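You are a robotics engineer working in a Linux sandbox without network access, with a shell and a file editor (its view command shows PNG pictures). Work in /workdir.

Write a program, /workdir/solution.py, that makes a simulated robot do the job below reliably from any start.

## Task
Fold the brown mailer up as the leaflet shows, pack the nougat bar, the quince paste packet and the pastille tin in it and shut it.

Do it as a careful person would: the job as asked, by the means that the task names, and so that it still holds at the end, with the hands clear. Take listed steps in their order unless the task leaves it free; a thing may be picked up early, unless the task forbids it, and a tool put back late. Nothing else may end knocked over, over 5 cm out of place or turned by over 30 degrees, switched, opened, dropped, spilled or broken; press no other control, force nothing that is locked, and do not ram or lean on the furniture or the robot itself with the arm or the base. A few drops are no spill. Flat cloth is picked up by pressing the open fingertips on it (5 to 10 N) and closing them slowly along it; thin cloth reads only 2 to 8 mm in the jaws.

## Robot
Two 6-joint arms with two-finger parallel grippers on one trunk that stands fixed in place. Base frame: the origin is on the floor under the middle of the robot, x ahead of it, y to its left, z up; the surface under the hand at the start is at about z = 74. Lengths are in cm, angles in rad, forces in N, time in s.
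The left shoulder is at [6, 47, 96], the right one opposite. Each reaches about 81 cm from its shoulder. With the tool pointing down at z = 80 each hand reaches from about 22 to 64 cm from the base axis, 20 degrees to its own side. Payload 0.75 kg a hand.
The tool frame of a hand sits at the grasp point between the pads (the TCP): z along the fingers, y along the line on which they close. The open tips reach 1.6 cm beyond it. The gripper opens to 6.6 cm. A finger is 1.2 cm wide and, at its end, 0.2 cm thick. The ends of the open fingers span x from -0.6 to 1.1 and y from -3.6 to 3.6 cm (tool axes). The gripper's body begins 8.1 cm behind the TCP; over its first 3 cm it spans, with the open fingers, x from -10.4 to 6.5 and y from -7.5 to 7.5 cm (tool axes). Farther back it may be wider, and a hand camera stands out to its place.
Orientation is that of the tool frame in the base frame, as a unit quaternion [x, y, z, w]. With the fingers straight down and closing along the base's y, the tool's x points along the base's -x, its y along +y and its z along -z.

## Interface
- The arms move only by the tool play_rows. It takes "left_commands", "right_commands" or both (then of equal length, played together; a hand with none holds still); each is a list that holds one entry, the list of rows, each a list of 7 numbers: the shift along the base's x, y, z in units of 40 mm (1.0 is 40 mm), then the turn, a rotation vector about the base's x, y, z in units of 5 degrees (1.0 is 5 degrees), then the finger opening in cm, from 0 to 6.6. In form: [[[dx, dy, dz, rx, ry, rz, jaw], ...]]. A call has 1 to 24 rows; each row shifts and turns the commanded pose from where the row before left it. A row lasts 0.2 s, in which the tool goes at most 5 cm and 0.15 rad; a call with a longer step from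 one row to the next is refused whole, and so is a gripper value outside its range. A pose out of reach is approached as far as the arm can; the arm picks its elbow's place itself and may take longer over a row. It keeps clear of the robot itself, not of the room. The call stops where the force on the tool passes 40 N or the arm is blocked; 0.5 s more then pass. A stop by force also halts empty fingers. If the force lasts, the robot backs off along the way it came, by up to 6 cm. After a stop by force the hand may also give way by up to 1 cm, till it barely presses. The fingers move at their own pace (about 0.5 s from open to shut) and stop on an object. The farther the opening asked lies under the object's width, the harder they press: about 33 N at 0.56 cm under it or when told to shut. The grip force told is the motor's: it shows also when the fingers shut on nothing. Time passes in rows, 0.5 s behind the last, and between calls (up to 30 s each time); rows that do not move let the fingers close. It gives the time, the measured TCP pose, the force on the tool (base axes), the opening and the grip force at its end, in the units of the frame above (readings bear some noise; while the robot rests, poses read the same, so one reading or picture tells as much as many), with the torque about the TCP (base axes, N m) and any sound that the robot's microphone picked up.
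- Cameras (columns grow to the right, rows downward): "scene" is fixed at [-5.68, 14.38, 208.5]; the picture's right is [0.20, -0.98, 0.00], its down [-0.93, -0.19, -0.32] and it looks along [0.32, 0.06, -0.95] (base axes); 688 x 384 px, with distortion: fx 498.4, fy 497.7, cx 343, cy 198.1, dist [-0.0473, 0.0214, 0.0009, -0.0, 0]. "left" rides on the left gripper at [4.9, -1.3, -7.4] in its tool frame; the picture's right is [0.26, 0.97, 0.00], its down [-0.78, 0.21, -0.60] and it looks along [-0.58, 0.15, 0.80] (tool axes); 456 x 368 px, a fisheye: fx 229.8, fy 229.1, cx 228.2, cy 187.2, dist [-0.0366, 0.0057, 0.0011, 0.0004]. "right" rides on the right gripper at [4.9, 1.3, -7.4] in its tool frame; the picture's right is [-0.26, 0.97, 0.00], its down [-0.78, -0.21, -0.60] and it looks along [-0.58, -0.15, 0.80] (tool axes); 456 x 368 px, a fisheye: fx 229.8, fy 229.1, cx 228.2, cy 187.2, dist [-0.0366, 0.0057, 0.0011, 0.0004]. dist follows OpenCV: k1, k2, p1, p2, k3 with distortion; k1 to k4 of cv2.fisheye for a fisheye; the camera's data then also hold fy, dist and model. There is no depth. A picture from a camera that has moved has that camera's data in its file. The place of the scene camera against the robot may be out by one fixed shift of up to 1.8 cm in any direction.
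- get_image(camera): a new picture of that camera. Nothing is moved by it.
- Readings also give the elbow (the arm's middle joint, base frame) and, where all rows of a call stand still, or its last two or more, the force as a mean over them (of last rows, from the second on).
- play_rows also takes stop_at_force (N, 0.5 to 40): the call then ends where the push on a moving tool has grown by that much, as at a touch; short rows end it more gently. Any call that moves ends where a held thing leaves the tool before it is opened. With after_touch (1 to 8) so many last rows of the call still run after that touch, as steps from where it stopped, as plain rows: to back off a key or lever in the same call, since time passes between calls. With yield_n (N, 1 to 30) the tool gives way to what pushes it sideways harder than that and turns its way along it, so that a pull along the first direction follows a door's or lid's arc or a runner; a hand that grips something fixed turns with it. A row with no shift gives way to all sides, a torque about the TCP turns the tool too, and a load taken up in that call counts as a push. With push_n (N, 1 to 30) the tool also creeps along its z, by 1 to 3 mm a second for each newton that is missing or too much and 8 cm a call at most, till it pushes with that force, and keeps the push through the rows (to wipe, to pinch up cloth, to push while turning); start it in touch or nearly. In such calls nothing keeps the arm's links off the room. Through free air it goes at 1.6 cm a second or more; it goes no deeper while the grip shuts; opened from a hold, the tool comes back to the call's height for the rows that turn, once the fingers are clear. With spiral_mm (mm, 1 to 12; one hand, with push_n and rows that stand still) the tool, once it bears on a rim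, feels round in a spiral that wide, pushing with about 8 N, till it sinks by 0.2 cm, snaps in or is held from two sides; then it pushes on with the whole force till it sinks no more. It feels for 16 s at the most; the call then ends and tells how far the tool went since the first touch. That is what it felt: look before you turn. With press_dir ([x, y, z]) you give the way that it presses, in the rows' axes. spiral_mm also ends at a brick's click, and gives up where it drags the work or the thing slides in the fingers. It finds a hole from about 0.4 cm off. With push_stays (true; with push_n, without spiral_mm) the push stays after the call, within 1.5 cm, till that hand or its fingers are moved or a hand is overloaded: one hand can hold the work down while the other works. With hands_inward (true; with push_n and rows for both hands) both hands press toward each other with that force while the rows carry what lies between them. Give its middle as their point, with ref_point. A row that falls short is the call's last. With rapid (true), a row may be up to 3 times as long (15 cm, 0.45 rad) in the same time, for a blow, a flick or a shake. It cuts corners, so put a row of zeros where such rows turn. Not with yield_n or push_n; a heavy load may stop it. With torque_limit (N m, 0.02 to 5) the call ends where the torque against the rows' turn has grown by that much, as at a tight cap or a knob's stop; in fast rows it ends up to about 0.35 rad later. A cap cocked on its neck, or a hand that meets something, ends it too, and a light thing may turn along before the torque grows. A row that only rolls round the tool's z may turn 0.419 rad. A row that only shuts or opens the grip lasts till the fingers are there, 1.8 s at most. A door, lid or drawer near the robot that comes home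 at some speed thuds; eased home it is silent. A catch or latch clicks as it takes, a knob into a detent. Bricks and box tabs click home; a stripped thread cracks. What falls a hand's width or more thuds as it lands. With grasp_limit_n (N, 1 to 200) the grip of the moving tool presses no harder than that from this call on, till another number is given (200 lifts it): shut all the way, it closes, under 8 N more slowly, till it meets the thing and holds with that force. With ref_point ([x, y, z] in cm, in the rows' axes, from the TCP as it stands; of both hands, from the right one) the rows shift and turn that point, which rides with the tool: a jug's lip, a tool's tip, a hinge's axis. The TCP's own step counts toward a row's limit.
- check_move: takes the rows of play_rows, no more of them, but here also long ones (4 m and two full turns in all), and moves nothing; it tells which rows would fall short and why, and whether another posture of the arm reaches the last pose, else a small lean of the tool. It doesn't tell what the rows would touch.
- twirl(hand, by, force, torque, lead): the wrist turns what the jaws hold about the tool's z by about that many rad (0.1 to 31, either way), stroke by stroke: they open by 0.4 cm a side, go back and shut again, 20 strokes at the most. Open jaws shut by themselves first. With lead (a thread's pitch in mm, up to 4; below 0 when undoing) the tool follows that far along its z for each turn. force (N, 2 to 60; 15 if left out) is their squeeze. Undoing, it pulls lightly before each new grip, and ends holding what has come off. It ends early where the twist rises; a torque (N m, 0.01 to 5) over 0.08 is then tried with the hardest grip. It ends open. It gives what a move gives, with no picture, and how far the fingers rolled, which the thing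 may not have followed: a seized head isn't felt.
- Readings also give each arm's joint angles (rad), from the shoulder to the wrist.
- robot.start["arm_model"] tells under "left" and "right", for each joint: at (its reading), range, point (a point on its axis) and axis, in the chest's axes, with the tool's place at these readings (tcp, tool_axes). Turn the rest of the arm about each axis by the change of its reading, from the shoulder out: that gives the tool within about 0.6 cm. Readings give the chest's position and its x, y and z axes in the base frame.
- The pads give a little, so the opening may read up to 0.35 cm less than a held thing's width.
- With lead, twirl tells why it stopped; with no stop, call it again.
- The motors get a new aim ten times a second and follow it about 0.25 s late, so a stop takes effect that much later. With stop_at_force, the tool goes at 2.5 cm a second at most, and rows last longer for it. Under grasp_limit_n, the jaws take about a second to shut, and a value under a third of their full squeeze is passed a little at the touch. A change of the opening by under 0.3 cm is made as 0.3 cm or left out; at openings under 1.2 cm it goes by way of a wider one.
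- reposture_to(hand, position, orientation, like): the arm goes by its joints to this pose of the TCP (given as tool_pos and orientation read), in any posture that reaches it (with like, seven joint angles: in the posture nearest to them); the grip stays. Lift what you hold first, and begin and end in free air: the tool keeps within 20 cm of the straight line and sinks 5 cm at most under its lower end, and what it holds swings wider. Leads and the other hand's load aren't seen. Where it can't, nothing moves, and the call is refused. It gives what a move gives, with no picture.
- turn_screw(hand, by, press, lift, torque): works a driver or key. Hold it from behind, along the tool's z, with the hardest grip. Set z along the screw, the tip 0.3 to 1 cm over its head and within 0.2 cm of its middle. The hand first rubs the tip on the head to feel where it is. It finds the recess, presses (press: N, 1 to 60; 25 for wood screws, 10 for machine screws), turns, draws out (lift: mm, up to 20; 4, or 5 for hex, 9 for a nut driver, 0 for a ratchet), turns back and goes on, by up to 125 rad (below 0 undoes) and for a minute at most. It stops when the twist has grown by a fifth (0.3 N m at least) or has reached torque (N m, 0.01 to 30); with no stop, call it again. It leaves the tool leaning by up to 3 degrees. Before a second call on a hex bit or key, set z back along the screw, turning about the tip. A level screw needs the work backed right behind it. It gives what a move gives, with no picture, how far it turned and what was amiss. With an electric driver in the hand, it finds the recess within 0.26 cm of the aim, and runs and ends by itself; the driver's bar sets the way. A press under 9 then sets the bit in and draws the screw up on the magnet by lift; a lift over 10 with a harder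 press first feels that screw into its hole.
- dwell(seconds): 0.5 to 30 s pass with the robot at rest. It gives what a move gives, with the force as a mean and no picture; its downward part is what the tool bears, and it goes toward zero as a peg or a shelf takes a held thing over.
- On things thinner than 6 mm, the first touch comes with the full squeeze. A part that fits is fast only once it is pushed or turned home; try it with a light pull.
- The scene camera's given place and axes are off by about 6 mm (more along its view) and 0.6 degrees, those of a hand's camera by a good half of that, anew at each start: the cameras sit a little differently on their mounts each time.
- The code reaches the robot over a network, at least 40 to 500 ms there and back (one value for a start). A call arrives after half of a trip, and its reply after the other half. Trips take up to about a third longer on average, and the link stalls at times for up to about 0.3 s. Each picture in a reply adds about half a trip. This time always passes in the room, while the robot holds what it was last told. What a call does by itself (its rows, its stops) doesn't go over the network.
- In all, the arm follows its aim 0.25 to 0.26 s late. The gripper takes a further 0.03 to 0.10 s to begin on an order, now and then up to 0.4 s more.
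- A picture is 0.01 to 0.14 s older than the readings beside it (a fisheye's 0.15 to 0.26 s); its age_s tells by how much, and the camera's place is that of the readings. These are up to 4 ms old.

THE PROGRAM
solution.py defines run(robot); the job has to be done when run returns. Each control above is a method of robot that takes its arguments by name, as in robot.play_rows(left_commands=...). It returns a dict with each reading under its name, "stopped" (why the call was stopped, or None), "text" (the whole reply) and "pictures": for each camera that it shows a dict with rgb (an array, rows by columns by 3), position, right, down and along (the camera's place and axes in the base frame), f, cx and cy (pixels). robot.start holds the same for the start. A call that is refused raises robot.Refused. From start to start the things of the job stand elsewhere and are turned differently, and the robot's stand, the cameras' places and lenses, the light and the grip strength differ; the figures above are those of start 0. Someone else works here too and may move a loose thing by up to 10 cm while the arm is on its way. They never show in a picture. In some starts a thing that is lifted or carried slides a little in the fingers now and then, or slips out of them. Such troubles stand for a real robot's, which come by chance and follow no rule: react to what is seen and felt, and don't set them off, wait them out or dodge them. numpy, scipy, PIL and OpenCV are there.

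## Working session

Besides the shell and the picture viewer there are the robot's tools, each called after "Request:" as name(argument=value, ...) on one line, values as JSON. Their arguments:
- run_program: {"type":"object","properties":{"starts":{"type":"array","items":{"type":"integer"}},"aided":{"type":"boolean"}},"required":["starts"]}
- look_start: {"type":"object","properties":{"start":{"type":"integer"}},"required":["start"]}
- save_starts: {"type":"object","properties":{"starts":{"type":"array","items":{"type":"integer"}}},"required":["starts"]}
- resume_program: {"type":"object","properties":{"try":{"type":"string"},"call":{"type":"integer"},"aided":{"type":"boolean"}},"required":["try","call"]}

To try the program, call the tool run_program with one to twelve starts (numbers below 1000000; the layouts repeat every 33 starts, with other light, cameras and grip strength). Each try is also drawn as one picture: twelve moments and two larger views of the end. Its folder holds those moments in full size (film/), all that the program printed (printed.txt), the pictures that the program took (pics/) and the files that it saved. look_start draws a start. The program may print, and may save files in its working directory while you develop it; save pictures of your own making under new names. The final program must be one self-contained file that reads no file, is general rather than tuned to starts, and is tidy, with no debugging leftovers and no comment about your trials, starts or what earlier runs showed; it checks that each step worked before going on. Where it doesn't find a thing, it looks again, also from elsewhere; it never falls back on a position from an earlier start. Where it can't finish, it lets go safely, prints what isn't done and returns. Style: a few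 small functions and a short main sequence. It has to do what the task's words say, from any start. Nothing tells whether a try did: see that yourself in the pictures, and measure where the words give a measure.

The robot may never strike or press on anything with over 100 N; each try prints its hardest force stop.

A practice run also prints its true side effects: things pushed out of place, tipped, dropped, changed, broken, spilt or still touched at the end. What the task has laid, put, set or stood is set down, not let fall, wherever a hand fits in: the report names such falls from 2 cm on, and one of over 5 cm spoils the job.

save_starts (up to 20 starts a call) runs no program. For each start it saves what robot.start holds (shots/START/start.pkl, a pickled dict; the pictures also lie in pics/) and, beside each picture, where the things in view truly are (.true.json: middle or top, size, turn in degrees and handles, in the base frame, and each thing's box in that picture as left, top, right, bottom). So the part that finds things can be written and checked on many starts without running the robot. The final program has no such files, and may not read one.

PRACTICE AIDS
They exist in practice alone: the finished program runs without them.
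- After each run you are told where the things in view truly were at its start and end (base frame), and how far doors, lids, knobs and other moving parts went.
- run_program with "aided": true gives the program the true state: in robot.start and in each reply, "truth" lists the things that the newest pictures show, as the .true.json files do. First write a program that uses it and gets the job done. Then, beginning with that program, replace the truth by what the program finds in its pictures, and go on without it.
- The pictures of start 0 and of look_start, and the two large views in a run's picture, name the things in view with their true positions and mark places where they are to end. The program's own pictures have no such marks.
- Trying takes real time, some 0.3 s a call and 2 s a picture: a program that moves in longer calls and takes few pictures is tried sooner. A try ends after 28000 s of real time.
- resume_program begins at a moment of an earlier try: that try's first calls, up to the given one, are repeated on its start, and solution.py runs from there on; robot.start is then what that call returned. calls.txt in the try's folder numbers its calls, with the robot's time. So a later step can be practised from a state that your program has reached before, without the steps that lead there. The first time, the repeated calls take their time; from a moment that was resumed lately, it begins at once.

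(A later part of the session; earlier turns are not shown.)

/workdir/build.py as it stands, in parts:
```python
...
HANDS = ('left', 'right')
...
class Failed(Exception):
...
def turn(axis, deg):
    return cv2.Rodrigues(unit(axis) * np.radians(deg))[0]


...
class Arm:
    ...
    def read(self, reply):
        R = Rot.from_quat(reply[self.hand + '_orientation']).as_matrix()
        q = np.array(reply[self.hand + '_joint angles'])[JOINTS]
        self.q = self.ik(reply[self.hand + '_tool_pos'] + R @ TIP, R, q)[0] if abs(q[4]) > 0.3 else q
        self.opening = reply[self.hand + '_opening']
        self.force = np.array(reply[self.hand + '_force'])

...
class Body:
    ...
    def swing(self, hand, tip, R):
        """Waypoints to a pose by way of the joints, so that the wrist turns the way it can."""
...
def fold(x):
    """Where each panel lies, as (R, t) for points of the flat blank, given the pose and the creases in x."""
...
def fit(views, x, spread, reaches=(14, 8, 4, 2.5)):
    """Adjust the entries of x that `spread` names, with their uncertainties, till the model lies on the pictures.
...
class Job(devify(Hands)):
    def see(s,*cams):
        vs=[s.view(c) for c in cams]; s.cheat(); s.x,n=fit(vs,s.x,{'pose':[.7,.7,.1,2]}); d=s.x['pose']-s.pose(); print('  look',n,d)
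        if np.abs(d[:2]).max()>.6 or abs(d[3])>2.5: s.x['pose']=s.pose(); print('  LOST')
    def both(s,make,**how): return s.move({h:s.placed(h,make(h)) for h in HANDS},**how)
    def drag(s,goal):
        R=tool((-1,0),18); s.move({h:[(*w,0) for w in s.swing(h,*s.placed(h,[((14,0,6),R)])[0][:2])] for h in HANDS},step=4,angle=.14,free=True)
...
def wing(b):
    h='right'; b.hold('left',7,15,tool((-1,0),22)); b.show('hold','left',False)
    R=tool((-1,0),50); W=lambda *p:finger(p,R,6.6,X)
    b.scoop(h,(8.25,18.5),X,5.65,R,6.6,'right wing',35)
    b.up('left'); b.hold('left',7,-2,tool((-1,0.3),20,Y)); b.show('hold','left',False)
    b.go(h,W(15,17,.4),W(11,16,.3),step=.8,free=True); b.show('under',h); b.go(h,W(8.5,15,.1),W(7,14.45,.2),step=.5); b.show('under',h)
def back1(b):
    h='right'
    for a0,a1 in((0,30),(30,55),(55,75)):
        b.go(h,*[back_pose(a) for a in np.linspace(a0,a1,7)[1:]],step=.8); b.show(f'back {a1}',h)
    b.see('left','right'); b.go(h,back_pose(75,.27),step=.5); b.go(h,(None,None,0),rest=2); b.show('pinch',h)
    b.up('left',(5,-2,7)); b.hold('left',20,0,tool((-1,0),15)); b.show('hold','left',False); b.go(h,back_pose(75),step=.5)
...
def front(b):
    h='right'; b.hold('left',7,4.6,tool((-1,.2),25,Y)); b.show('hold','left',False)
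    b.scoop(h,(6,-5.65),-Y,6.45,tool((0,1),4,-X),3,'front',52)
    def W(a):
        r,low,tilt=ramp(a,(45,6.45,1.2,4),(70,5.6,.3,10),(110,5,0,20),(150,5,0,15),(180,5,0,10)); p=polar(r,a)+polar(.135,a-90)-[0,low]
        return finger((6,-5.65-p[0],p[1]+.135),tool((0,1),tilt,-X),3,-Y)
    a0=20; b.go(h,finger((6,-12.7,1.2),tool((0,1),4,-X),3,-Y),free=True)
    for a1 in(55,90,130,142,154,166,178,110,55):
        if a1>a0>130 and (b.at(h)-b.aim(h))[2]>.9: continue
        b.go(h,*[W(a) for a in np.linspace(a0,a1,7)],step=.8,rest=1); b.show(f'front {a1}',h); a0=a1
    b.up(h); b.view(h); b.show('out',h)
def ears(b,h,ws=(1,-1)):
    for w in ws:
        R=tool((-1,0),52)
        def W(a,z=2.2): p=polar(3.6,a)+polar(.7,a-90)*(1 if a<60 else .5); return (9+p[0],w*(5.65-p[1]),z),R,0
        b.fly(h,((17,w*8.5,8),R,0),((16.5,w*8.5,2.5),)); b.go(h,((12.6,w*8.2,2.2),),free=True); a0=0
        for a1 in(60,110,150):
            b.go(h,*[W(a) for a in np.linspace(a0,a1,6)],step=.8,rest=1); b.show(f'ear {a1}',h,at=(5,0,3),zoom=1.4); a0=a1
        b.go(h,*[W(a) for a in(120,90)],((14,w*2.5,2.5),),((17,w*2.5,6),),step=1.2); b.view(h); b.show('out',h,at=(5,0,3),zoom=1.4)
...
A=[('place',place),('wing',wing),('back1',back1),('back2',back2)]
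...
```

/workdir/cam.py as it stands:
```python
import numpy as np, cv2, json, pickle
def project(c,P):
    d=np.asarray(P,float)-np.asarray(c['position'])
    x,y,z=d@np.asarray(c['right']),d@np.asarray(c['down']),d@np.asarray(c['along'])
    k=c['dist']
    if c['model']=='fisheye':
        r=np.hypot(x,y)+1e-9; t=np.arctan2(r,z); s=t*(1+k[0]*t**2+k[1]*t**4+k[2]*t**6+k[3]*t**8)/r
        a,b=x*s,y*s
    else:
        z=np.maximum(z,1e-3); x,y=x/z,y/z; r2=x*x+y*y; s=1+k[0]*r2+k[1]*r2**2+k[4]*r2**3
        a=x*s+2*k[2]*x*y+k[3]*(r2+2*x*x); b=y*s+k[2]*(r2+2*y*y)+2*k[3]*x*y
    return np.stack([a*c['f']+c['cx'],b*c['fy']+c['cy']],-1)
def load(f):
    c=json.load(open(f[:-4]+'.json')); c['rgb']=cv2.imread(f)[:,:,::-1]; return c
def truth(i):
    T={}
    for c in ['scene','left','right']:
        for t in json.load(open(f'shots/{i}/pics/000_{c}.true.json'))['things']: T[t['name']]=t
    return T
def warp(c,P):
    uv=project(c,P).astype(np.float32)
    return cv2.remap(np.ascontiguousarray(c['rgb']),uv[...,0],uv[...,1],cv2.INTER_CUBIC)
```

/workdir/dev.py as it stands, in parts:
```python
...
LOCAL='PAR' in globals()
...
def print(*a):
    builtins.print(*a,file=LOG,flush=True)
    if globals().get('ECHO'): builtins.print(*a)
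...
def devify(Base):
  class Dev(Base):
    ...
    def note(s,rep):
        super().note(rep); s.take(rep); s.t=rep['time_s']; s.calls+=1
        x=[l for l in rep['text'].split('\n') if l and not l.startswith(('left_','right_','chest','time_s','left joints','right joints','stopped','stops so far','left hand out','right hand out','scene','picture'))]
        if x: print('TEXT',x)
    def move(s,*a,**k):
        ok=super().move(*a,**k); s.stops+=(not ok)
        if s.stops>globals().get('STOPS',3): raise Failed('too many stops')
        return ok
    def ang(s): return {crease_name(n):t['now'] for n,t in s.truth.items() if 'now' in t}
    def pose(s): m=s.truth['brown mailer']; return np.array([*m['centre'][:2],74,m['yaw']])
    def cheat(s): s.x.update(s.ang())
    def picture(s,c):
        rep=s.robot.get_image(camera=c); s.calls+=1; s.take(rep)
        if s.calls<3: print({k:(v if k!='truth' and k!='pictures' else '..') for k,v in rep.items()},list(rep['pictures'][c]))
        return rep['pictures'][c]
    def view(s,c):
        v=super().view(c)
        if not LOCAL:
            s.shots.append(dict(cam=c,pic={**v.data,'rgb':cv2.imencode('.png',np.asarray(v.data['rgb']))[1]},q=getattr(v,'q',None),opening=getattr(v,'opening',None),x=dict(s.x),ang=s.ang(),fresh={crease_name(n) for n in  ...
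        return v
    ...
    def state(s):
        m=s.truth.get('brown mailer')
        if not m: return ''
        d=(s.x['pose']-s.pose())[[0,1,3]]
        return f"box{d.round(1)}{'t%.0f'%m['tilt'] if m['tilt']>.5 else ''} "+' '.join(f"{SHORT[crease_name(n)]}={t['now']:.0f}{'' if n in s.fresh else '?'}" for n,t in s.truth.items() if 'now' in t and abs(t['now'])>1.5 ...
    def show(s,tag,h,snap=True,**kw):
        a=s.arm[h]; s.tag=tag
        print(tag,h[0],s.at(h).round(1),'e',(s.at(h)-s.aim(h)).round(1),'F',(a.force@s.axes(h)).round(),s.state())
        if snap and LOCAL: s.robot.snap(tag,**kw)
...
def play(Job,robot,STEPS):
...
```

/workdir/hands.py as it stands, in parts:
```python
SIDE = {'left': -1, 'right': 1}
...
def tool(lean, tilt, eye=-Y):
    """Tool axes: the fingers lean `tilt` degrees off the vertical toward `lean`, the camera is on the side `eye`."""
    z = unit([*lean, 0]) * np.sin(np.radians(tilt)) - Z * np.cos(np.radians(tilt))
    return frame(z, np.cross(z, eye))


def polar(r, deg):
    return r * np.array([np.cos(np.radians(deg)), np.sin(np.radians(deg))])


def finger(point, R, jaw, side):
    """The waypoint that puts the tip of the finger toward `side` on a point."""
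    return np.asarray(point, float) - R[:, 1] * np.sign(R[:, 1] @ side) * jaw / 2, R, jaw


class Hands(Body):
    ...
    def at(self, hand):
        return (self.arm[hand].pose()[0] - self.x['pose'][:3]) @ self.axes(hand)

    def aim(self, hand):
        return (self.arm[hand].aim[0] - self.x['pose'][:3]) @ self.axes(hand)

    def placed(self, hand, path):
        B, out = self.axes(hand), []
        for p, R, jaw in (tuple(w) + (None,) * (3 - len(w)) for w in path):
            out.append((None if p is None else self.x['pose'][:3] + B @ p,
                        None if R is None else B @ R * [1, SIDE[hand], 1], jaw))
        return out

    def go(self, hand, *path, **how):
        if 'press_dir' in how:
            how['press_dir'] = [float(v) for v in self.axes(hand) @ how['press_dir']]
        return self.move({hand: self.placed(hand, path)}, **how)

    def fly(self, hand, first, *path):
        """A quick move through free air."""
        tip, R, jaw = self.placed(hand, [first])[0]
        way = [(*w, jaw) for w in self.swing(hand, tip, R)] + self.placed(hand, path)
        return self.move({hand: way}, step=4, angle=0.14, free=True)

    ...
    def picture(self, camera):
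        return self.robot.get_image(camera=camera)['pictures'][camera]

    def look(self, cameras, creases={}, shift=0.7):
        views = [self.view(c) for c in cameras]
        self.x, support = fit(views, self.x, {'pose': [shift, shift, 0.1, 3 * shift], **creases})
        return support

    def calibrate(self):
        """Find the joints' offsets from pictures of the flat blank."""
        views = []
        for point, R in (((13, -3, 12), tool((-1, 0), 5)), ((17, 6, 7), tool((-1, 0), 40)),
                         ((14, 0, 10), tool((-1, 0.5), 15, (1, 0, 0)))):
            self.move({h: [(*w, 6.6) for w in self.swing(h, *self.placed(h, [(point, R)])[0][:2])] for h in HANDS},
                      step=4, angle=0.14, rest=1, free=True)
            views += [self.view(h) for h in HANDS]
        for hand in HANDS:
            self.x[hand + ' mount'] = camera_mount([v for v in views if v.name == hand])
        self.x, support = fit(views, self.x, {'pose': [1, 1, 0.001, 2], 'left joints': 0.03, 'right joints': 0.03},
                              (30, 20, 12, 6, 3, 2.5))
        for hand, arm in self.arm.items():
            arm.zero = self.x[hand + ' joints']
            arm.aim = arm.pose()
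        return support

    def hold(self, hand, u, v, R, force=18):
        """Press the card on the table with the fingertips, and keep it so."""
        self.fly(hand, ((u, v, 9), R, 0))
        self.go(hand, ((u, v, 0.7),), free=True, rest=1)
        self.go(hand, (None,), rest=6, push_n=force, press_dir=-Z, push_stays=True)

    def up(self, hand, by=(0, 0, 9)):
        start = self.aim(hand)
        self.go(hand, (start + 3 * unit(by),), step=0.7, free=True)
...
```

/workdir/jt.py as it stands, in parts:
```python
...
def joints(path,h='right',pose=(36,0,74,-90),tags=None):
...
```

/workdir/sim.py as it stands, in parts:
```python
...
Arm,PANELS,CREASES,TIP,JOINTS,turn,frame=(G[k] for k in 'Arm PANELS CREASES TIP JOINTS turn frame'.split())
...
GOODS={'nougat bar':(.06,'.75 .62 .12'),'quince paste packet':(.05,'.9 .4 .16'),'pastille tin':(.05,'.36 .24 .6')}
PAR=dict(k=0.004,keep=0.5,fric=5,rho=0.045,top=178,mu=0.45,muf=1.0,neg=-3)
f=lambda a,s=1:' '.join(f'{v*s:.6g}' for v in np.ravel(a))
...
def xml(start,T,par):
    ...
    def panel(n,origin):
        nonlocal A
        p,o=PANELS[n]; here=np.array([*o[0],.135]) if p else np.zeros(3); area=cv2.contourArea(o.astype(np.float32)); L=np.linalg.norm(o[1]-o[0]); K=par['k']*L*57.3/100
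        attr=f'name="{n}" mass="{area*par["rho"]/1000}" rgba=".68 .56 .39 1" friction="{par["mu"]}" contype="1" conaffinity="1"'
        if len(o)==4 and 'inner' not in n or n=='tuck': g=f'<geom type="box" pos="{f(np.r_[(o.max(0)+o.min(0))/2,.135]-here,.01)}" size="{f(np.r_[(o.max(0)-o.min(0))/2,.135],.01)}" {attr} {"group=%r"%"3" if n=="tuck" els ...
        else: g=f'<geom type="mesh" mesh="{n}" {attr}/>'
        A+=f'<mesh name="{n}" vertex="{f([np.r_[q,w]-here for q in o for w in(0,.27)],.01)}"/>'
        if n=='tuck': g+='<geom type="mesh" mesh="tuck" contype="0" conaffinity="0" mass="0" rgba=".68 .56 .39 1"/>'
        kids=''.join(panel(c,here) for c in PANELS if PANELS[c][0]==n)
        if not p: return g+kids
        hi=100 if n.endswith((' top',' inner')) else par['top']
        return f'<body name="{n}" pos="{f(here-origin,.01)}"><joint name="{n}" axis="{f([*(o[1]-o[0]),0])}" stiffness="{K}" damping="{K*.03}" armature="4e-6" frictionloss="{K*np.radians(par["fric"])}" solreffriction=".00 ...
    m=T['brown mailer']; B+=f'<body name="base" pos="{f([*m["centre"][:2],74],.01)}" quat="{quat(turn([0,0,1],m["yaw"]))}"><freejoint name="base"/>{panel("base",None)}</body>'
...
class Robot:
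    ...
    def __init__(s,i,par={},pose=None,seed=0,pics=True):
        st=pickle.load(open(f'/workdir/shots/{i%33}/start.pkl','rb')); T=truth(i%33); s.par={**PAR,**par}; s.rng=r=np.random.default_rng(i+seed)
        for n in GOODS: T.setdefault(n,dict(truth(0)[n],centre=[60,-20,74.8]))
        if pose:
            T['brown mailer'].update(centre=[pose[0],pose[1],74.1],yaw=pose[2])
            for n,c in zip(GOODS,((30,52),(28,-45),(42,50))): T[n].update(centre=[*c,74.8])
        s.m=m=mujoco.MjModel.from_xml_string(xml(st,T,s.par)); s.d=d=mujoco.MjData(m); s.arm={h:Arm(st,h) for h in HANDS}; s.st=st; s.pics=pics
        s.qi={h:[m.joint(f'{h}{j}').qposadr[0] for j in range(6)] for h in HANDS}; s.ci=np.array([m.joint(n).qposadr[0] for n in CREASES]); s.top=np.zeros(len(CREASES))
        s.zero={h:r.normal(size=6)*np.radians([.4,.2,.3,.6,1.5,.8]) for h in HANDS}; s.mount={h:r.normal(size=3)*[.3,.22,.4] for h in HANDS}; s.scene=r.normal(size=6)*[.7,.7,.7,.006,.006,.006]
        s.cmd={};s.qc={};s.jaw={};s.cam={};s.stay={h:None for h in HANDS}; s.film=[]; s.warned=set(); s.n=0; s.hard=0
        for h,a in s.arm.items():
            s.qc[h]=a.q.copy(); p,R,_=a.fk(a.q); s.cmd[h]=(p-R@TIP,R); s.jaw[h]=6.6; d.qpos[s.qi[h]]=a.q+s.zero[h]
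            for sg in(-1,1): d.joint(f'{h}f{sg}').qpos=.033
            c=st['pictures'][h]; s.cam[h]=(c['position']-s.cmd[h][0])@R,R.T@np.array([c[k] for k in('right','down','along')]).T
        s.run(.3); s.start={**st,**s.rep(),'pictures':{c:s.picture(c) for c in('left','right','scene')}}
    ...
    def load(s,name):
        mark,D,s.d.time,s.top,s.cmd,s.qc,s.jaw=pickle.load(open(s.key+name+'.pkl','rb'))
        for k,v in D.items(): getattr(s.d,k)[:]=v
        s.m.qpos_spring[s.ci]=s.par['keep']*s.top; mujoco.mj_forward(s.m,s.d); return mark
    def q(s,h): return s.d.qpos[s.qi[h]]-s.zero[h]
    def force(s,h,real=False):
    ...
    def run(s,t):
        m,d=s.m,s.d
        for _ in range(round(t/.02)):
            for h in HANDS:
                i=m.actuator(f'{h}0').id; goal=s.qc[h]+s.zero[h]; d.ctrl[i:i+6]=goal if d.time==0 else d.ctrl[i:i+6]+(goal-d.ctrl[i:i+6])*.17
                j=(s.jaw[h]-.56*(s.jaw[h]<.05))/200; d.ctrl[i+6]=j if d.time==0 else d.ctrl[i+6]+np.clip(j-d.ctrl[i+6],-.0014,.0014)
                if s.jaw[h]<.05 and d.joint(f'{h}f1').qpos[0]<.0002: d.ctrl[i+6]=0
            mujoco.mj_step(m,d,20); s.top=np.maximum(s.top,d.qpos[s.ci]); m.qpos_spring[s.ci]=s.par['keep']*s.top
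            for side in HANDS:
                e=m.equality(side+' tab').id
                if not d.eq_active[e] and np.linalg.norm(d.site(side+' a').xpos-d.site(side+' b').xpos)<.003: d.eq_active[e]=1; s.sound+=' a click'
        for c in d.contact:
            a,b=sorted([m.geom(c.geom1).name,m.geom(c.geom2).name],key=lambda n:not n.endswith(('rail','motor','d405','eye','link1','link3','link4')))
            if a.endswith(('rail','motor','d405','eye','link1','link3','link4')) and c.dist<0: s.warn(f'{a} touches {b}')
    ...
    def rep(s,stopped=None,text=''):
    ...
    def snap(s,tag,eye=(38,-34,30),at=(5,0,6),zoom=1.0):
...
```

```bash
cd /workdir
python - <<'E'
s=open('sim.py').read()
s=s.replace("PAR=dict(k=0.004,keep=0.5,fric=5,rho=0.045,top=178,mu=0.45,muf=1.0,neg=-3)","PAR=dict(my=0.8,fric=.1,rho=0.045,top=178,mu=0.45,muf=1.0,neg=-120,roll=100)")
s=s.replace("K=par['k']*L*57.3/100","MY=par['my']*L/100; K=MY/.21")
s=s.replace("hi=100 if","hi=par['roll'] if")
s=s.replace('''damping="{K*.03}" armature="4e-6" frictionloss="{K*np.radians(par["fric"])}"''','''damping="{MY*.06}" armature="1e-5" frictionloss="{MY*par["fric"]}"''')
s=s.replace("s.top=np.zeros(len(CREASES))","s.ji=np.array([m.joint(n).id for n in CREASES]); s.K0=m.jnt_stiffness[s.ji].copy(); s.top=np.array([np.zeros(len(CREASES)),np.full(len(CREASES),.21)])")
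s=s.replace("s.m.qpos_spring[s.ci]=s.par['keep']*s.top; mujoco.mj_forward","s.crease(); mujoco.mj_forward")
s=s.replace("mujoco.mj_step(m,d,20); s.top=np.maximum(s.top,d.qpos[s.ci]); m.qpos_spring[s.ci]=s.par['keep']*s.top","mujoco.mj_step(m,d,10); s.crease(); mujoco.mj_step(m,d,10); s.crease()")
s=s.replace("    def q(s,h):","""    def crease(s):
        q=s.d.qpos[s.ci]; ref,lim=s.top; y=abs(q-ref)>lim; lim[y]=np.maximum(lim,abs(q)/2)[y]; ref[y]=np.clip(ref,q-lim,q+lim)[y]
        s.m.qpos_spring[s.ci]=ref; s.m.jnt_stiffness[s.ji]=s.K0*.21/lim*(1+.1*(lim-.21))
    def q(s,h):""")
open('sim.py','w').write(s)
E
cat > exp.py <<'E'
WORK=np.array([39,0,74,-90.])
FLAT={**dict.fromkeys(CREASES,0.0),'pose':np.zeros(4)}
def ramp(a,*knots): return [np.interp(a,[k[0] for k in knots],[k[i] for k in knots]) for i in range(1,len(knots[0]))]
def riding(panel,point,R,jaw,angles):
    S,t=fold({**FLAT,**angles})[panel]; return S@point+t,S@R,jaw
class Job(devify(Hands)):
    bias=np.zeros(4)
    def see(s,*cams,shift=.7):
        vs=[s.view(c) for c in cams]; s.cheat(); s.x,n=fit(vs,s.x,{'pose':[shift,shift,.1,3*shift]}); d=s.x['pose']-s.pose()-s.bias; print('  look',n,d)
        if np.abs(d[:2]).max()>.6 or abs(d[3])>2.5: s.x['pose']=s.pose()+s.bias; print('  LOST')
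    def both(s,make,**how): return s.move({h:s.placed(h,make(h)) for h in HANDS},**how)
    def drag(s,goal):
        R=tool((-1,0),15); s.move({h:[(*w,0) for w in s.swing(h,*s.placed(h,[((14,0,6),R)])[0][:2])] for h in HANDS},step=4,angle=.14,free=True)
        s.both(lambda h:[((14,0,0.5),)],free=True,rest=1); s.both(lambda h:[(None,)],rest=6,push_n=4,press_dir=[0,0,-1]); s.show('press','left',False)
        start=s.x['pose']; path={h:[] for h in HANDS}
        for t in np.linspace(0,1,6)[1:]:
            s.x['pose']=start+t*(goal-start)
            for h in HANDS: path[h]+=s.placed(h,[((14,0,0.35),R)])
        s.move(path,step=1.2,rest=1,push_n=3,press_dir=[0,0,-1]); s.show('dragged','left'); s.show('dragged','right',False)
        s.both(lambda h:[((14,0,4),)],step=1,free=True); s.both(lambda h:[((15,0,10),None,6.6)],free=True); s.x['pose']=s.pose()+s.bias; s.see(*HANDS)
    def scoop(s,h,hinge,out,L,R,jaw,name,to,n=0):
        W=lambda r,z:finger(np.r_[np.add(hinge,r*out[:2]),z],R,jaw,out)
        s.fly(h,W(L+1,6),W(L+.8,1.2)); s.see(h)
        s.go(h,W(L+.45,.3),step=.5,free=True); s.go(h,(None,),rest=3,push_n=2,press_dir=-Z); s.show('down',h,False)
        s.go(h,(s.aim(h)-.75*out-.1*Z,),step=.25,rest=1); s.show('in',h,False); z0=s.at(h)[2]
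        s.go(h,(s.aim(h)+2*Z,),step=.15,lead=False,push_n=6,press_dir=-out); s.show('ease',h,False)
        for _ in range(8):
            z=s.at(h)[2]-z0; dz=min(1.5,polar(L,to)[1]-z); r=(s.at(h)-W(0,0)[0])@out
            if dz<.4 or r<np.sqrt(L*L-z*z)-2.2: break
            s.go(h,(s.aim(h)+dz*Z+out*(np.sqrt(L*L-(z+dz)**2)-np.sqrt(L*L-z*z)),),step=.3,lead=False,push_n=6,press_dir=-out); s.show('rise',h,False)
        LOCAL and s.robot.snap('scooped'); p=s.at(h)
        s.go(h,(p+1.5*out,),step=.7,free=True); s.go(h,W(L+1.2,max(2.5,z)),W(L+1.2,2.5),step=1.5,free=True); s.see(h); s.show('off',h,False); A=s.ang()
        if A[name]+(A[h+' top']+2*A[h+' outer'] if 'inner' in name else 0)>11: return
        if n==2: raise Failed('scoop')
        s.scoop(h,hinge,out,L,R,jaw,name,to,n+1)
def place(b):
    print('calib',b.calibrate(),b.x['pose']-b.pose(),np.degrees(b.x['left joints']),np.degrees(b.x['right joints'])); b.bias=b.x['pose']-b.pose()
    for _ in range(3):
        d=np.abs(b.x['pose']-WORK)
        if d[0]<1 and d[1]<2 and d[3]<4: break
        b.drag(WORK)
def stand(b,h,u,v,eye=Y,jaw=5): b.hold(h,u,v,tool((0,1),0.01,eye),jaw); b.show('hold',h,False)
def front(b):
    h='right'; stand(b,'left',9.5,4.2,-Y)
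    b.scoop(h,(4.5,-5.65),-Y,6.45,tool((0,1),12,-X),6.6,'front',45)
    def W(a):
        r,low,tilt,jaw=ramp(a,(45,6.45,1.2,12,6.6),(70,5.6,.3,12,5),(110,5,0,20,3),(150,5,0,15,3),(180,5,0,10,3)); p=polar(r,a)+polar(.135,a-90)-[0,low]
        return finger((np.interp(a,(60,120),(4.5,4.5)),-5.65-p[0],p[1]+.135),tool((0,1),tilt,-X),jaw,-Y)
    a0=20; b.go(h,finger((4.5,-12.9,1.0),tool((0,1),12,-X),6.6,-Y),free=True)
    for a1 in(55,90,130,145,156,167,178,110,55):
        if a1>a0>130 and (b.at(h)-b.aim(h))[2]>.9: continue
        b.go(h,*[W(a) for a in np.linspace(a0,a1,7)],step=.8,rest=1); b.show(f'front {a1}',h); a0=a1
    b.up(h); b.up('left'); b.see(*HANDS); b.show('out',h)
def wing_pose(back,jaw=0):
    lid,wing=ramp(back,(0,0,45),(20,0,30),(45,0,12),(90,0,0),(120,-10,0),(145,-27,0),(172,-50,0))
    return riding('right wing',(11.4,19,.135),tool((-1,0),90),jaw,{'back':back,'lid':lid,'right wing':wing})
def wing(b):
    h='right'; b.hold('left',7,16,tool((-1,0),25)); b.show('hold','left',False)
    b.scoop(h,(8.25,19),X,5.65,tool((-1,0),28),4,'right wing',42)
    R=tool((-1,0),45); W=lambda u,z:finger((u,19,z),R,4,X)
    b.go(h,W(15,2),W(15,.7),step=1,free=True); b.go(h,W(12.3,.6),step=.8); b.show('under',h); b.go(h,W(10.7,2.2),step=.6); b.show('under',h)
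    b.go(h,wing_pose(0,1),step=.6); b.go(h,(None,None,0),rest=2); b.show(f'pinch {b.arm[h].opening}',h)
def back(b):
    h='right'; b.up('left',(5,-2,7)); stand(b,'left',22.2-2.5,0,-Y,4); a0=0
    for a1 in(30,60,90,120,145,158,170,140,105):
        b.go(h,*[wing_pose(a) for a in np.linspace(a0,a1,6)[1:]],step=1.2,rest=1); b.show(f'back {a1}',h); a0=a1
        if a1==170: b.view('left'); b.view('scene')
    b.go(h,wing_pose(105,6.6),rest=1); b.go(h,(b.aim(h)+6*X,),free=True); b.up(h,(3,0,3)); b.up('left'); b.see(*HANDS); b.show('out',h)
def ears(b,h,ws=(1,-1)):
    for w in ws:
        R=tool((-1,0),52)
        def W(a,z=2.2): p=polar(3.6,a)+polar(.7,a-90)*(1 if a<60 else .5); return (9+p[0],w*(5.65-p[1]),z),R,0
        b.fly(h,((19,w*8.5,7),R,0),((16.5,w*8.5,2.5),)); b.go(h,((12.6,w*8.2,2.2),),free=True); a0=0
        for a1 in(60,110,150):
            b.go(h,*[W(a) for a in np.linspace(a0,a1,6)],step=.8,rest=1); b.show(f'ear {a1}',h,at=(5,0,3),zoom=1.4); a0=a1
        b.go(h,*[W(a) for a in(120,90)],((14,w*2.5,2.5),),((19,w*2.5,6),),step=1.2); b.see(h); b.show('out',h,at=(5,0,3),zoom=1.4)
def rears(b): stand(b,'left',10.3,-1); ears(b,'right')
def side(b,h):
    b.scoop(h,(16.3,0),X,6.62,tool((-1,0),25),4,h+' inner',60)
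def tips(P,Q):
    d=np.subtract(Q,P); return (P[0]+d[0]/2,0,P[1]+d[1]/2),tool((-1,0),np.degrees(np.arctan2(-d[1],d[0]))),np.hypot(*d)
ROLL=[((19,2.3),(19.9,1.1)),((16.3,5.2),(17.9,2.1)),((12.6,7.4),(14.1,3.3)),((10,8.1),(11.7,4.2)),((7.2,8.4),(10.1,4.9)),((5.4,6.6),(9.7,4.6)),((5.6,4.3),(9.7,3.4)),((6.9,3),(9.6,2.8)),((8,2.6),(9.5,2.6))]
def roll(b,h):
    kw=dict(eye=(9,-24,26),at=(10*SIDE[h],0,4),zoom=1.3)
    b.go(h,tips((25,4),(25.9,2.8)),tips((23,2.2),(23.9,1)),step=1,free=True)
    for P,Q in ROLL: b.go(h,tips(P,Q),step=.5); b.show('roll',h,**kw)
    b.go(h,(None,None,0),rest=4); b.show('pinch',h,**kw); print('opening',b.arm[h].opening)
    b.go(h,(None,None,4),rest=2); b.show('open',h,**kw); b.up(h); b.view(h); b.view('scene'); b.show('out',h)
STEPS=[('place',place),('front',front),('wing',wing),('back',back),('rears',rears),('rside',lambda b:side(b,'right')),('rroll',lambda b:roll(b,'right'))]
class Start(Job):
    def __init__(s,robot): super().__init__(robot); s.x['pose']=s.pose()
def run(robot): play(Start,robot,STEPS)
E
python - <<'E'
s=open('/workdir/hands.py').read()
s=s.replace("def hold(self, hand, u, v, R, force=18):","def hold(self, hand, u, v, R, jaw=0, force=18):").replace("self.fly(hand, ((u, v, 9), R, 0))","self.fly(hand, ((u, v, 9), R, jaw))")
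open('/workdir/hands.py','w').write(s)
s=open('/workdir/dev.py').read()
s=s.replace("        if s.calls<3: print({k:(v if k!='truth' and k!='pictures' else '..') for k,v in rep.items()},list(rep['pictures'][c]))\n","")
s=s.replace("d=(s.x['pose']-s.pose())[[0,1,3]]","d=(s.x['pose']-s.pose()-s.bias)[[0,1,3]]")
open('/workdir/dev.py','w').write(s)
E
python loc.py 6 - to=back 2>&1 | cut -c1-170
```

```text
== place call 0 t 0
calib 1121 [0.04 0.26 0.   0.36] [ 0.09  0.13 -0.3   0.01  1.33  1.01] [ 0.43  0.93 -0.76  0.23  0.56 -0.86]
press l [14.   0.   0.4] e [-0.  0.  0.] F [-0. -2. 14.] box[0. 0. 0.] 
dragged l [14.   0.   0.4] e [0. 0. 0.] F [10. -9.  7.] box[ 0.5 -1.9 -3.4] 
dragged r [12.6  0.7  0.2] e [-1.4  0.7  0. ] F [-17.   9.   4.] box[ 0.5 -1.9 -3.4] 
  look 324 [ 0.09  0.02 -0.    0.02]
== front call 17 t 27.7
hold l [9.5 4.2 0.3] e [-0.  0.  0.] F [ 18. -14.  24.] box[0.1 0.  0. ] 
  look 85 [-0.06 -0.03 -0.01 -0.2 ]
down r [ 4.5 -9.3  0.7] e [-0.  0.  0.] F [11. -8.  7.] box[-0.1 -0.  -0.2] 
in r [ 4.5 -8.8  0.6] e [-0.  -0.3  0. ] F [ 12. -11.   7.] box[-0.1 -0.  -0.2] 
ease r [ 5.2 -7.9  1.1] e [ 0.7  0.  -1.4] F [ 5. -6. -4.] box[-0.8  0.2 -3. ]t1 F=3
rise r [ 5.5 -7.4  2. ] e [ 1.  -0.  -2.1] F [ 1. -5. -8.] box[-1.2  0.3 -4.2]t2 F=9 Lo=2
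rise r [ 5.5 -6.7  3.5] e [ 1.   0.  -2.1] F [ 2. -5. -7.] box[-1.4  0.3 -5. ]t2 F=22 Lo=2 Lbe=2
rise r [ 5.1 -5.1  5.4] e [ 0.6 -0.  -1.7] F [-3. -0. -5.] box[-1.6  0.4 -5.7] F=20
  look 0 [-1.56  0.35 -0.01 -5.68]
  LOST
off r [  2.9 -12.    3.2] e [-0.  0.  0.] F [2. 1. 7.] box[0. 0. 0.] F=20
front 55 r [ 4.9 -6.8  4.5] e [ 0.4 -0.5 -0.4] F [ 1. -4. -7.] box[-0.5  0.  -2.3]t2 F=41 Lo=2 Lbe=2
front 90 r [ 4.6 -4.1  5.8] e [ 0.1 -0.2  0. ] F [ 10. -12.   7.] box[-0.6  0.  -2.6] F=79
front 130 r [ 4.4 -1.1  4.9] e [-0.1  0.   0.4] F [ 12. -14.   7.] box[-0.7  0.  -2.9] F=119
front 145 r [ 4.4 -0.1  4. ] e [-0.1  0.1  0.5] F [ 13. -14.   8.] box[-0.7  0.  -2.9] F=135
   !! call 39: hands near
front 156 r [4.3 0.4 3.4] e [-0.2  0.1  0.7] F [ 14. -17.  10.] box[-0.7  0.  -2.9] F=143 Rfe=-3 Lfe=-3
front 167 r [4.2 0.6 3. ] e [-0.3 -0.1  1.3] F [ 17. -23.  17.] box[-0.7  0.  -2.9] F=147 Rfe=-8 Lfe=-8
front 110 r [ 4.5 -2.8  5.3] e [-0.  -0.1 -0.1] F [-11.  10.  -4.] box[-0.7  0.  -3.1] F=98
front 55 r [ 4.5 -6.4  4.8] e [ 0. -0.  0.] F [-11.  11.  -4.] box[-0.7  0.  -3.1] F=80
  look 324 [-0.05 -0.03  0.07 -0.39]
out r [ 4.2 -7.1 13.8] e [ 0. -0.  0.] F [-1.  3. -6.] box[-0.  -0.  -0.4] F=80
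== wing call 48 t 87.3
hold l [ 6.6 16.2  0.3] e [-0.4  0.2  0. ] F [ 21. -22.  22.] box[-0.2  0.3 -0.1] F=79
FAILED the right hand cannot reach [62. -8. 81.]
time 93.3
real 27 calls 51 hardest 38
```

```bash
cd /workdir; python - <<'E'
s=open('hands.py').read()
a=s.index("    def look(self"); b=s.index("    def calibrate")
s=s[:a]+'''    def look(self, *hands, creases={}):
        """Find the mailer again: roughly from above, then closely with these hands' cameras."""
        views = [self.view(c) for c in ('scene', *hands)]
        self.x, _ = fit(views[:1], self.x, {'pose': [2, 2, 0.001, 6]}, (12, 7, 4, 2.5))
        self.x, support = fit(views, self.x, {'pose': [0.5, 0.5, 0.001, 1.5], **creases}, (8, 4, 2.5))
        return support

'''+s[b:]
s=s.replace("""            arm.aim = arm.pose()
        return support""","""            arm.aim = arm.pose()
        self.x, _ = fit([self.view('scene')], self.x, {'scene': [1.3, 1.3, 1.3, 0.01, 0.01, 0.01]}, (16, 10, 6, 3, 2.5))
        return support""")
open('hands.py','w').write(s)
s=open('exp.py').read()
a=s.index("    def see(s"); b=s.index("    def both")
s=s[:a]+'''    def see(s,*cams):
        if not LOCAL: s.picture('scene')
        s.cheat(); n=s.look(*cams); d=s.x['pose']-s.pose()-s.bias; print('  look',n,d[[0,1,3]])
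        if np.abs(d[:2]).max()>.6 or abs(d[3])>2.5: s.x['pose']=s.pose()+s.bias; print('  LOST')
'''+s[b:]
s=s.replace("s.x['pose']=s.pose()+s.bias; s.see(*HANDS)","s.see(*HANDS)")
a=s.index("    for _ in range(3):\n        d=np.abs"); b=s.index("def stand")
s=s[:a]+'''    shift(b,39)
def shift(b,x):
    goal=np.array([x,0,74,-91.])
    for _ in range(3):
        d=np.abs(b.x['pose']-goal)
        if d[0]<1 and d[1]<2.5 and d[3]<3: break
        b.drag(goal)
'''+s[b:]
s=s.replace("WORK=np.array([39,0,74,-90.])\n","")
s=s.replace("tool((0,1),12,-X)","tool((0,1),8,-X)").replace("(45,6.45,1.2,12,6.6),(70,5.6,.3,12,5)","(45,6.45,1.2,8,6.6),(70,5.6,.3,12,5)").replace("(60,120),(4.5,4.5)","(60,120),(5.5,5.5)").replace("(4.5,-5.65)","(5.5,-5.65)").replace("(4.5,-12.9","(5.5,-12.9")
s=s.replace("h='right'; b.hold('left',7,16","h='right'; shift(b,35); b.hold('left',7,16")
open('exp.py','w').write(s)
E
python loc.py 6 - to=back 2>&1 | cut -c1-150 | grep -v "^rise\|^ease\|^in \|^down\|^press"
```

```text
== place call 0 t 0
calib 1121 [0.04 0.26 0.   0.36] [ 0.09  0.13 -0.3   0.01  1.33  1.01] [ 0.43  0.93 -0.76  0.23  0.56 -0.86]
dragged l [14.1  0.1  0.4] e [0.1 0.1 0. ] F [ 14. -11.  13.] box[ 0.5 -2.1 -3.7] 
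dragged r [12.4  0.7  0.2] e [-1.6  0.7  0. ] F [-18.   8.   7.] box[ 0.5 -2.1 -3.7] 
  look 613 [0.13 0.04 0.  ]
dragged l [14.1 -0.2  0.4] e [ 0.1 -0.2  0. ] F [  9. -14.  12.] box[ 0.2 -0.4 -1.3] 
dragged r [13.6  0.4  0.2] e [-0.4  0.4  0. ] F [-10.   9.  -1.] box[ 0.2 -0.4 -1.3] 
  look 603 [0.14 0.   0.  ]
== front call 28 t 38.5
hold l [9.5 4.2 0.3] e [-0.  0.  0.] F [ 19. -17.  24.] box[0.1 0.  0. ] 
  look 327 [ 0.02 -0.02 -0.18]
  look 310 [-0.07  0.03 -0.16]
off r [  3.8 -12.    3. ] e [-0.  0. -0.] F [2. 1. 7.] box[-0.1  0.  -0.2] F=18
front 55 r [ 6.  -6.8  4.3] e [ 0.5 -0.5 -0.4] F [ 1. -4. -7.] box[-0.6  0.1 -2.6]t2 F=39 Lo=2 Lbe=2
front 90 r [ 5.6 -4.   5.9] e [ 0.1 -0.2  0.1] F [-2. -1. -3.] box[-1.   0.1 -3.8] F=75
front 130 r [ 5.4 -1.1  4.9] e [-0.1  0.   0.4] F [ 12. -14.   8.] box[-1.   0.1 -4.2] F=114
front 145 r [ 5.3 -0.   4.1] e [-0.2  0.2  0.6] F [ 13. -14.   8.] box[-1.   0.1 -4.2] F=130
   !! call 52: hands near
front 156 r [5.3 0.5 3.4] e [-0.2  0.2  0.7] F [ 14. -15.  10.] box[-1.   0.1 -4.2] F=140
front 167 r [5.2 0.8 2.9] e [-0.3  0.1  1.2] F [ 16. -20.  16.] box[-1.   0.1 -4.2] F=146 Rfe=-6 Lfe=-6
   !! call 54: hands near
front 110 r [ 5.5 -2.8  5.3] e [ 0.  -0.1 -0.1] F [-11.  10.  -5.] box[-1.1  0.1 -4.5] F=93
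front 55 r [ 5.6 -6.2  4.7] e [0.1 0.1 0. ] F [ 2. -1.  6.] box[-1.1  0.1 -4.5] F=80
  look 626 [ 0.03  0.02 -0.4 ]
out r [ 5.  -7.5 13.7] e [0.1 0.1 0. ] F [-2.  1. -6.] box[ 0.   0.  -0.4] F=79
== wing call 62 t 98.7
dragged l [13.4  1.4  0.4] e [-0.6  1.4  0. ] F [-3. 18.  4.] box[-2.3  0.4 -3.7] F=78
dragged r [13.4  1.8  0.2] e [-0.6  1.8  0. ] F [-2. 20.  3.] box[-2.3  0.4 -3.7] F=78
  look 835 [0.12 0.   0.03]
dragged l [13.6  0.5  0.4] e [-0.4  0.5  0. ] F [-6. 11. -1.] box[-0.8  0.2 -1.6] F=78
dragged r [13.9  0.8  0.2] e [-0.1  0.8  0. ] F [-3. 15. -1.] box[-0.8  0.2 -1.6] F=78
  look 815 [0.13 0.06 0.02]
   !! call 83: force in row 6
STOP force in row 6
hold l [ 6.7 16.2  0.4] e [0. 0. 0.] F [-0.  0. -0.] box[-0.1  0.3  0.3] F=78
  look 412 [-0.03 -0.03 -0.25]
  look 423 [-0.01 -0.08 -0.24]
off r [13.7 19.2  3.4] e [-0.   0.1 -0. ] F [-1. -1.  6.] box[-0.  -0.1 -0.2] F=78 Rw=26
under r [10.8 19.1  2.1] e [-0.   0.1  0.1] F [  9. -16.   7.] box[-0.  -0.1 -0.2] F=78 Rw=25
under r [ 9.5 19.1  3.5] e [ 0.2  0.1 -0.1] F [ 3.  1. -6.] box[-0.   0.  -0.4] F=78 Rw=41
pinch 0.23 r [10.6 19.1  2.3] e [ 0.1  0.1 -0.1] F [ 0. -1.  6.] box[-0.  -0.1 -0.6] F=78 Rw=42
== back call 102 t 161.1
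hold l [19.6  0.1  0.3] e [-0.1  0.1  0. ] F [10. -8. 25.] box[-0.2 -0.4  0.1]t1 F=77 Rw=40
back 30 r [11.3 16.6  7.7] e [ 0.2  0.  -0.1] F [-6.  9. -8.] box[ 0.2 -0.3  1.5]t3 F=75 B=18 lid=12 Rw=23
back 60 r [11.6 12.1 11.8] e [ 0.2  0.2 -0.1] F [-3. 11. -9.] box[ 0.3 -0.2  1.8]t1 F=73 B=49 lid=11 Rw=12
back 90 r [11.6  5.9 13.6] e [0.2 0.2 0.1] F [-2.  9. -9.] box[ 0.3 -0.2  1.9]t1 F=73 B=79 lid=11 Rw=4
FAILED the right hand cannot reach [ 37. -11.  87.] 0.0 [ 0.43  0.69  2.11  1.99  1.43 -3.11]
time 179.3
real 55 calls 110 hardest 41
```

```bash
cd /workdir; cat >> jt.py <<'E'
FLAT={**dict.fromkeys(CREASES,0.0),'pose':np.zeros(4)}
def riding(panel,point,R,jaw,angles):
    S,t=fold({**FLAT,**angles})[panel]; return S@point+t,S@R,jaw
E
python - <<'E'
exec(open('/workdir/jt.py').read())
for pitch in (0,-15,-25):
  def wing_pose(back,jaw=0):
    lid,wing=ramp(back,(0,0,45),(20,0,30),(45,0,12),(90,-5,0),(120,-10,0),(145,-27,0),(172,-50,0))
    return riding('right wing',(11.4,19,.135),turn(Z,-pitch)@tool((-1,0),90),jaw,{'back':back,'lid':lid,'right wing':wing})
  A=[0,20,45,70,90,120,145,170]; print(pitch,wing_pose(0)[1][:,2]); joints([wing_pose(a) for a in A],pose=(35,0,74,-91),tags=A)
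E
```

```text
0 [-0.71  0.   -0.71]
0 [ 0.41  0.94  1.24  1.    0.87 -0.22]  
20 [ 0.38  0.81  1.59  1.63  0.82 -1.09]  
45 [ 0.34  0.81  1.73  1.92  1.17 -1.81]  
70 [ 0.36  0.75  1.88  1.97  1.31 -2.27]  
90 [ 0.38  0.71  1.97  1.93  1.4  -2.63]  
120 [ 0.46  0.68  2.19  2.03  1.45 -3.25]  LIMIT
145 [ 0.51  0.75  2.25  2.09  1.5  -3.51]  LIMIT
170 [ 0.54  0.85  2.25  2.12  1.55 -3.66]  LIMIT
-15 [-0.68 -0.26 -0.68]
0 [ 0.38  1.16  0.8   0.87  1.28 -0.02]  
20 [ 0.35  0.91  1.3   1.22  1.04 -0.71]  
45 [ 0.33  0.8   1.56  1.54  1.13 -1.48]  
70 [ 0.36  0.65  1.8   1.67  1.13 -2.02]  
90 [ 0.4   0.57  1.97  1.74  1.13 -2.43]  
120 [ 0.51  0.49  2.28  2.08  1.12 -3.16]  LIMIT
145 [ 0.58  0.55  2.37  2.25  1.2  -3.47]  LIMIT
170 [ 0.62  0.66  2.39  2.33  1.28 -3.64]  LIMIT
-25 [-0.64 -0.42 -0.64]
0 None  LIMIT
20 [ 0.35  1.02  1.05  1.04  1.25 -0.52]  
45 [ 0.34  0.82  1.41  1.3   1.18 -1.26]  
70 [ 0.38  0.62  1.72  1.44  1.06 -1.8 ]  
90 [ 0.43  0.49  1.94  1.56  0.99 -2.24]  
120 [ 0.57  0.37  2.3   2.08  0.88 -3.08]  LIMIT
145 [ 0.66  0.42  2.41  2.35  0.96 -3.44]  LIMIT
170 [ 0.71  0.53  2.45  2.5   1.07 -3.64]  LIMIT
```

```bash
cd /workdir; python - <<'E'
s=open('exp.py').read()
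a=s.index("def wing_pose"); b=s.index("def ears")
s=s[:a]+'''def wing_pose(back,jaw=0):
    lid,wing=ramp(back,(0,0,45),(20,-3,32),(70,-8,15))
    return riding('right wing',(11.4,18.6,.135),tool((-1,0),90),jaw,{'back':back,'lid':lid,'right wing':wing})
def lid_pose(back,lid,wing,jaw=0,off=0):
    R=turn(Z,30)@tool((-1,0),90,Y)
    return riding('right wing',(11.2,18.6,.135)-off*R[:,2],R,jaw,{'back':back,'lid':lid,'right wing':wing})
def wing(b):
    h='right'; shift(b,35); b.hold('left',7,16,tool((-1,0),25)); b.show('hold','left',False)
    b.scoop(h,(8.25,18.6),X,5.65,tool((-1,0),28),4,'right wing',38)
    R=tool((-1,0),45); W=lambda u,z:finger((u,18.6,z),R,4,X)
    b.go(h,W(15,2),W(15,.7),step=1,free=True); b.go(h,W(12.3,.6),step=.8); b.show('under',h); b.go(h,W(10.7,2.2),step=.6); b.show('under',h)
    b.go(h,wing_pose(0,1),step=.6); b.go(h,(None,None,0),rest=2); b.show(f'pinch {b.arm[h].opening}',h)
def lift(b):
    h='right'; b.up('left',(5,-2,7)); stand(b,'left',19.7,0,-Y,4); a0=0
    for a1 in(35,70,40):
        b.go(h,*[wing_pose(a) for a in np.linspace(a0,a1,6)[1:]],step=1.2,rest=1); b.show(f'back {a1}',h); a0=a1
    b.go(h,wing_pose(40,6.6),rest=1); b.go(h,(b.aim(h)+(6,0,2),),free=True); b.go(h,(b.aim(h)+(3,0,5),),free=True)
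def back(b):
    h='right'; b.see(h); A=b.ang(); start=(A['back'],A['lid'],A['right wing'])
    b.fly(h,lid_pose(*start,6.6,8)); b.see(h); b.show('before',h); b.go(h,lid_pose(*start,6.6),step=1.2,free=True); b.go(h,(None,None,0),rest=3); b.show(f'pinch {b.arm[h].opening}',h)
    W=lambda a,jaw=0,off=0:lid_pose(a,*ramp(a,start,(60,-8,15),(100,-10,5),(125,-15,0),(145,-27,0),(175,-48,0)),jaw,off); a0=start[0]
    for a1 in(60,90,120,145,158,170,140,110):
        b.go(h,*[W(a) for a in np.linspace(a0,a1,6)[1:]],step=1.2,rest=1); b.show(f'back {a1}',h); a0=a1
        if a1==170: b.view('left'); b.view('scene')
    b.go(h,W(110,6.6),rest=1); b.go(h,W(95,6.6),W(95,6.6,8),free=True); b.up('left'); b.see(*HANDS); b.show('out',h)
'''+s[b:]
s=s.replace("('wing',wing),","('wing',wing),('lift',lift),")
open('exp.py','w').write(s)
s=open('hands.py').read()
s=s.replace("force=18","force=13")
open('hands.py','w').write(s)
E
python loc.py 6 - at=wing to=back f0=3 2>&1 | cut -c1-150 | grep -v "^rise\|^ease\|^in \|^down\|^press\|^drag"
```

```text
== wing call 62 t 98.7
  look 837 [0.12 0.01 0.03]
  look 818 [0.15 0.06 0.01]
hold l [ 6.8 16.1  0.4] e [-0.2  0.1  0. ] F [ 17. -25.  18.] box[0.  0.2 0.2] F=78
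  look 428 [ 0.03 -0.08 -0.23]
  look 443 [-0.05 -0.12 -0.2 ]
off r [13.4 18.8  3.5] e [-0.  0.  0.] F [-1. -1.  6.] box[-0.  -0.1 -0.2] F=78 Rw=22
under r [10.9 18.6  2. ] e [0. 0. 0.] F [  8. -16.   7.] box[-0.  -0.1 -0.2] F=78 Rw=22
under r [ 9.5 18.6  3.4] e [ 0.2  0.  -0.2] F [ 3.  1. -6.] box[-0.  -0.1 -0.2] F=78 Rw=40
pinch 0.24 r [10.7 18.7  2.2] e [ 0.2  0.1 -0.2] F [ 0. -1.  6.] box[-0.  -0.1 -0.3] F=78 Rw=43
== lift call 102 t 160.3
hold l [19.6  0.1  0.3] e [-0.1  0.1  0. ] F [ 7. -5. 20.] box[-0.1 -0.4  0.3] F=77 Rw=41
back 35 r [11.1 15.8  8.3] e [ 0.   0.  -0.1] F [-3. 12. -8.] box[ 0.5 -0.3  2.1]t4 F=77 B=18 lid=12 Lo=3 Rw=27
back 70 r [11.4 10.4 12.5] e [0.1 0.2 0.2] F [-2. 10. -8.] box[ 1.  -0.3  3.3]t3 F=76 B=52 lid=10 Ro=2 Lo=3 Rw=15
back 40 r [11.2 15.2  9. ] e [ 0.1  0.  -0.1] F [  4. -11.   8.] box[ 0.4 -0.3  1.7]t2 F=76 B=31 lid=4 Lo=2 Rw=24
== back call 113 t 181.3
  look 503 [ 0.03 -0.04 -0.16]
  look 724 [ 0.04 -0.31  0.06]
before r [16.9 19.5 10.5] e [0. 0. 0.] F [  7. -23.   5.] box[ 0.  -0.3  0.1] F=72 B=22 Rw=27
pinch 0.23 r [10.8 17.3  6.1] e [-0.1  0.  -0. ] F [  8. -19.   7.] box[-0.1 -0.3 -0.2] F=73 B=22 Rw=28
back 60 r [11.1 12.3 11.2] e [ 0.   0.1 -0.1] F [-4. 14. -5.] box[ 0.5 -0.3  1.4]t1 F=73 B=47 lid=7 Rw=17
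back 90 r [11.3  6.5 13.1] e [0.1 0.2 0. ] F [-4. 11. -7.] box[ 1.  -0.3  2.6] F=72 B=72 lid=11 Rw=9
   !! call 62: left rail touches left wing
back 120 r [11.1  1.1 12.8] e [-0.1  0.6  0.9] F [-3.  8. -3.] box[ 1.1 -0.3  2.9] F=72 B=95 lid=13 Rw=3 Lw=-13
   !! call 63: left rail touches left wing
back 145 r [10.6 -2.6 11.4] e [-0.6  0.1  1.8] F [13. -5. 29.] box[ 1.1 -0.4  2.8] F=72 B=119 lid=3 Rw=2 Lw=-51
back 158 r [10.6 -3.8  9.4] e [-0.6 -0.   1.4] F [ 3. -6. 22.] box[ 0.5 -0.3  1. ] F=73 B=140 lid=-15 Rbe=-2 Lbe=-2 Rw=3 Lw=-53
back 170 r [10.5 -4.3  8.5] e [-0.7  0.2  2. ] F [ 8. -4. 26.] box[ 0.3 -0.3  0.5] F=74 B=145 lid=-16 Rbe=-7 Lbe=-7 Rw=5 Lw=-53
   !! call 66: left rail touches left wing
back 140 r [10.9 -2.  10.9] e [-0.3  0.2  0.8] F [-0. -2. -6.] box[ 0.7 -0.1  1.6]t1 F=74 B=124 lid=-5 Lo=-3 Rw=2 Lw=-47
   !! call 69: left rail touches left wing
back 110 r [11.2  2.3 12.6] e [-0. -0. -0.] F [  3. -10.   7.] box[0.6 0.1 1.8] F=73 B=100 Rw=5 Lw=-29
  look 1062 [ 0.1  -0.11  0.02]
out r [17.8  7.  17.1] e [ 0. -0. -0.] F [-7. 10. -7.] box[ 0.1 -0.1  0. ] F=73 B=69 lid=-5 Rw=27 Lw=-29
== rears call 138 t 221.1
time 221.1
real 79 calls 76 hardest 37
```

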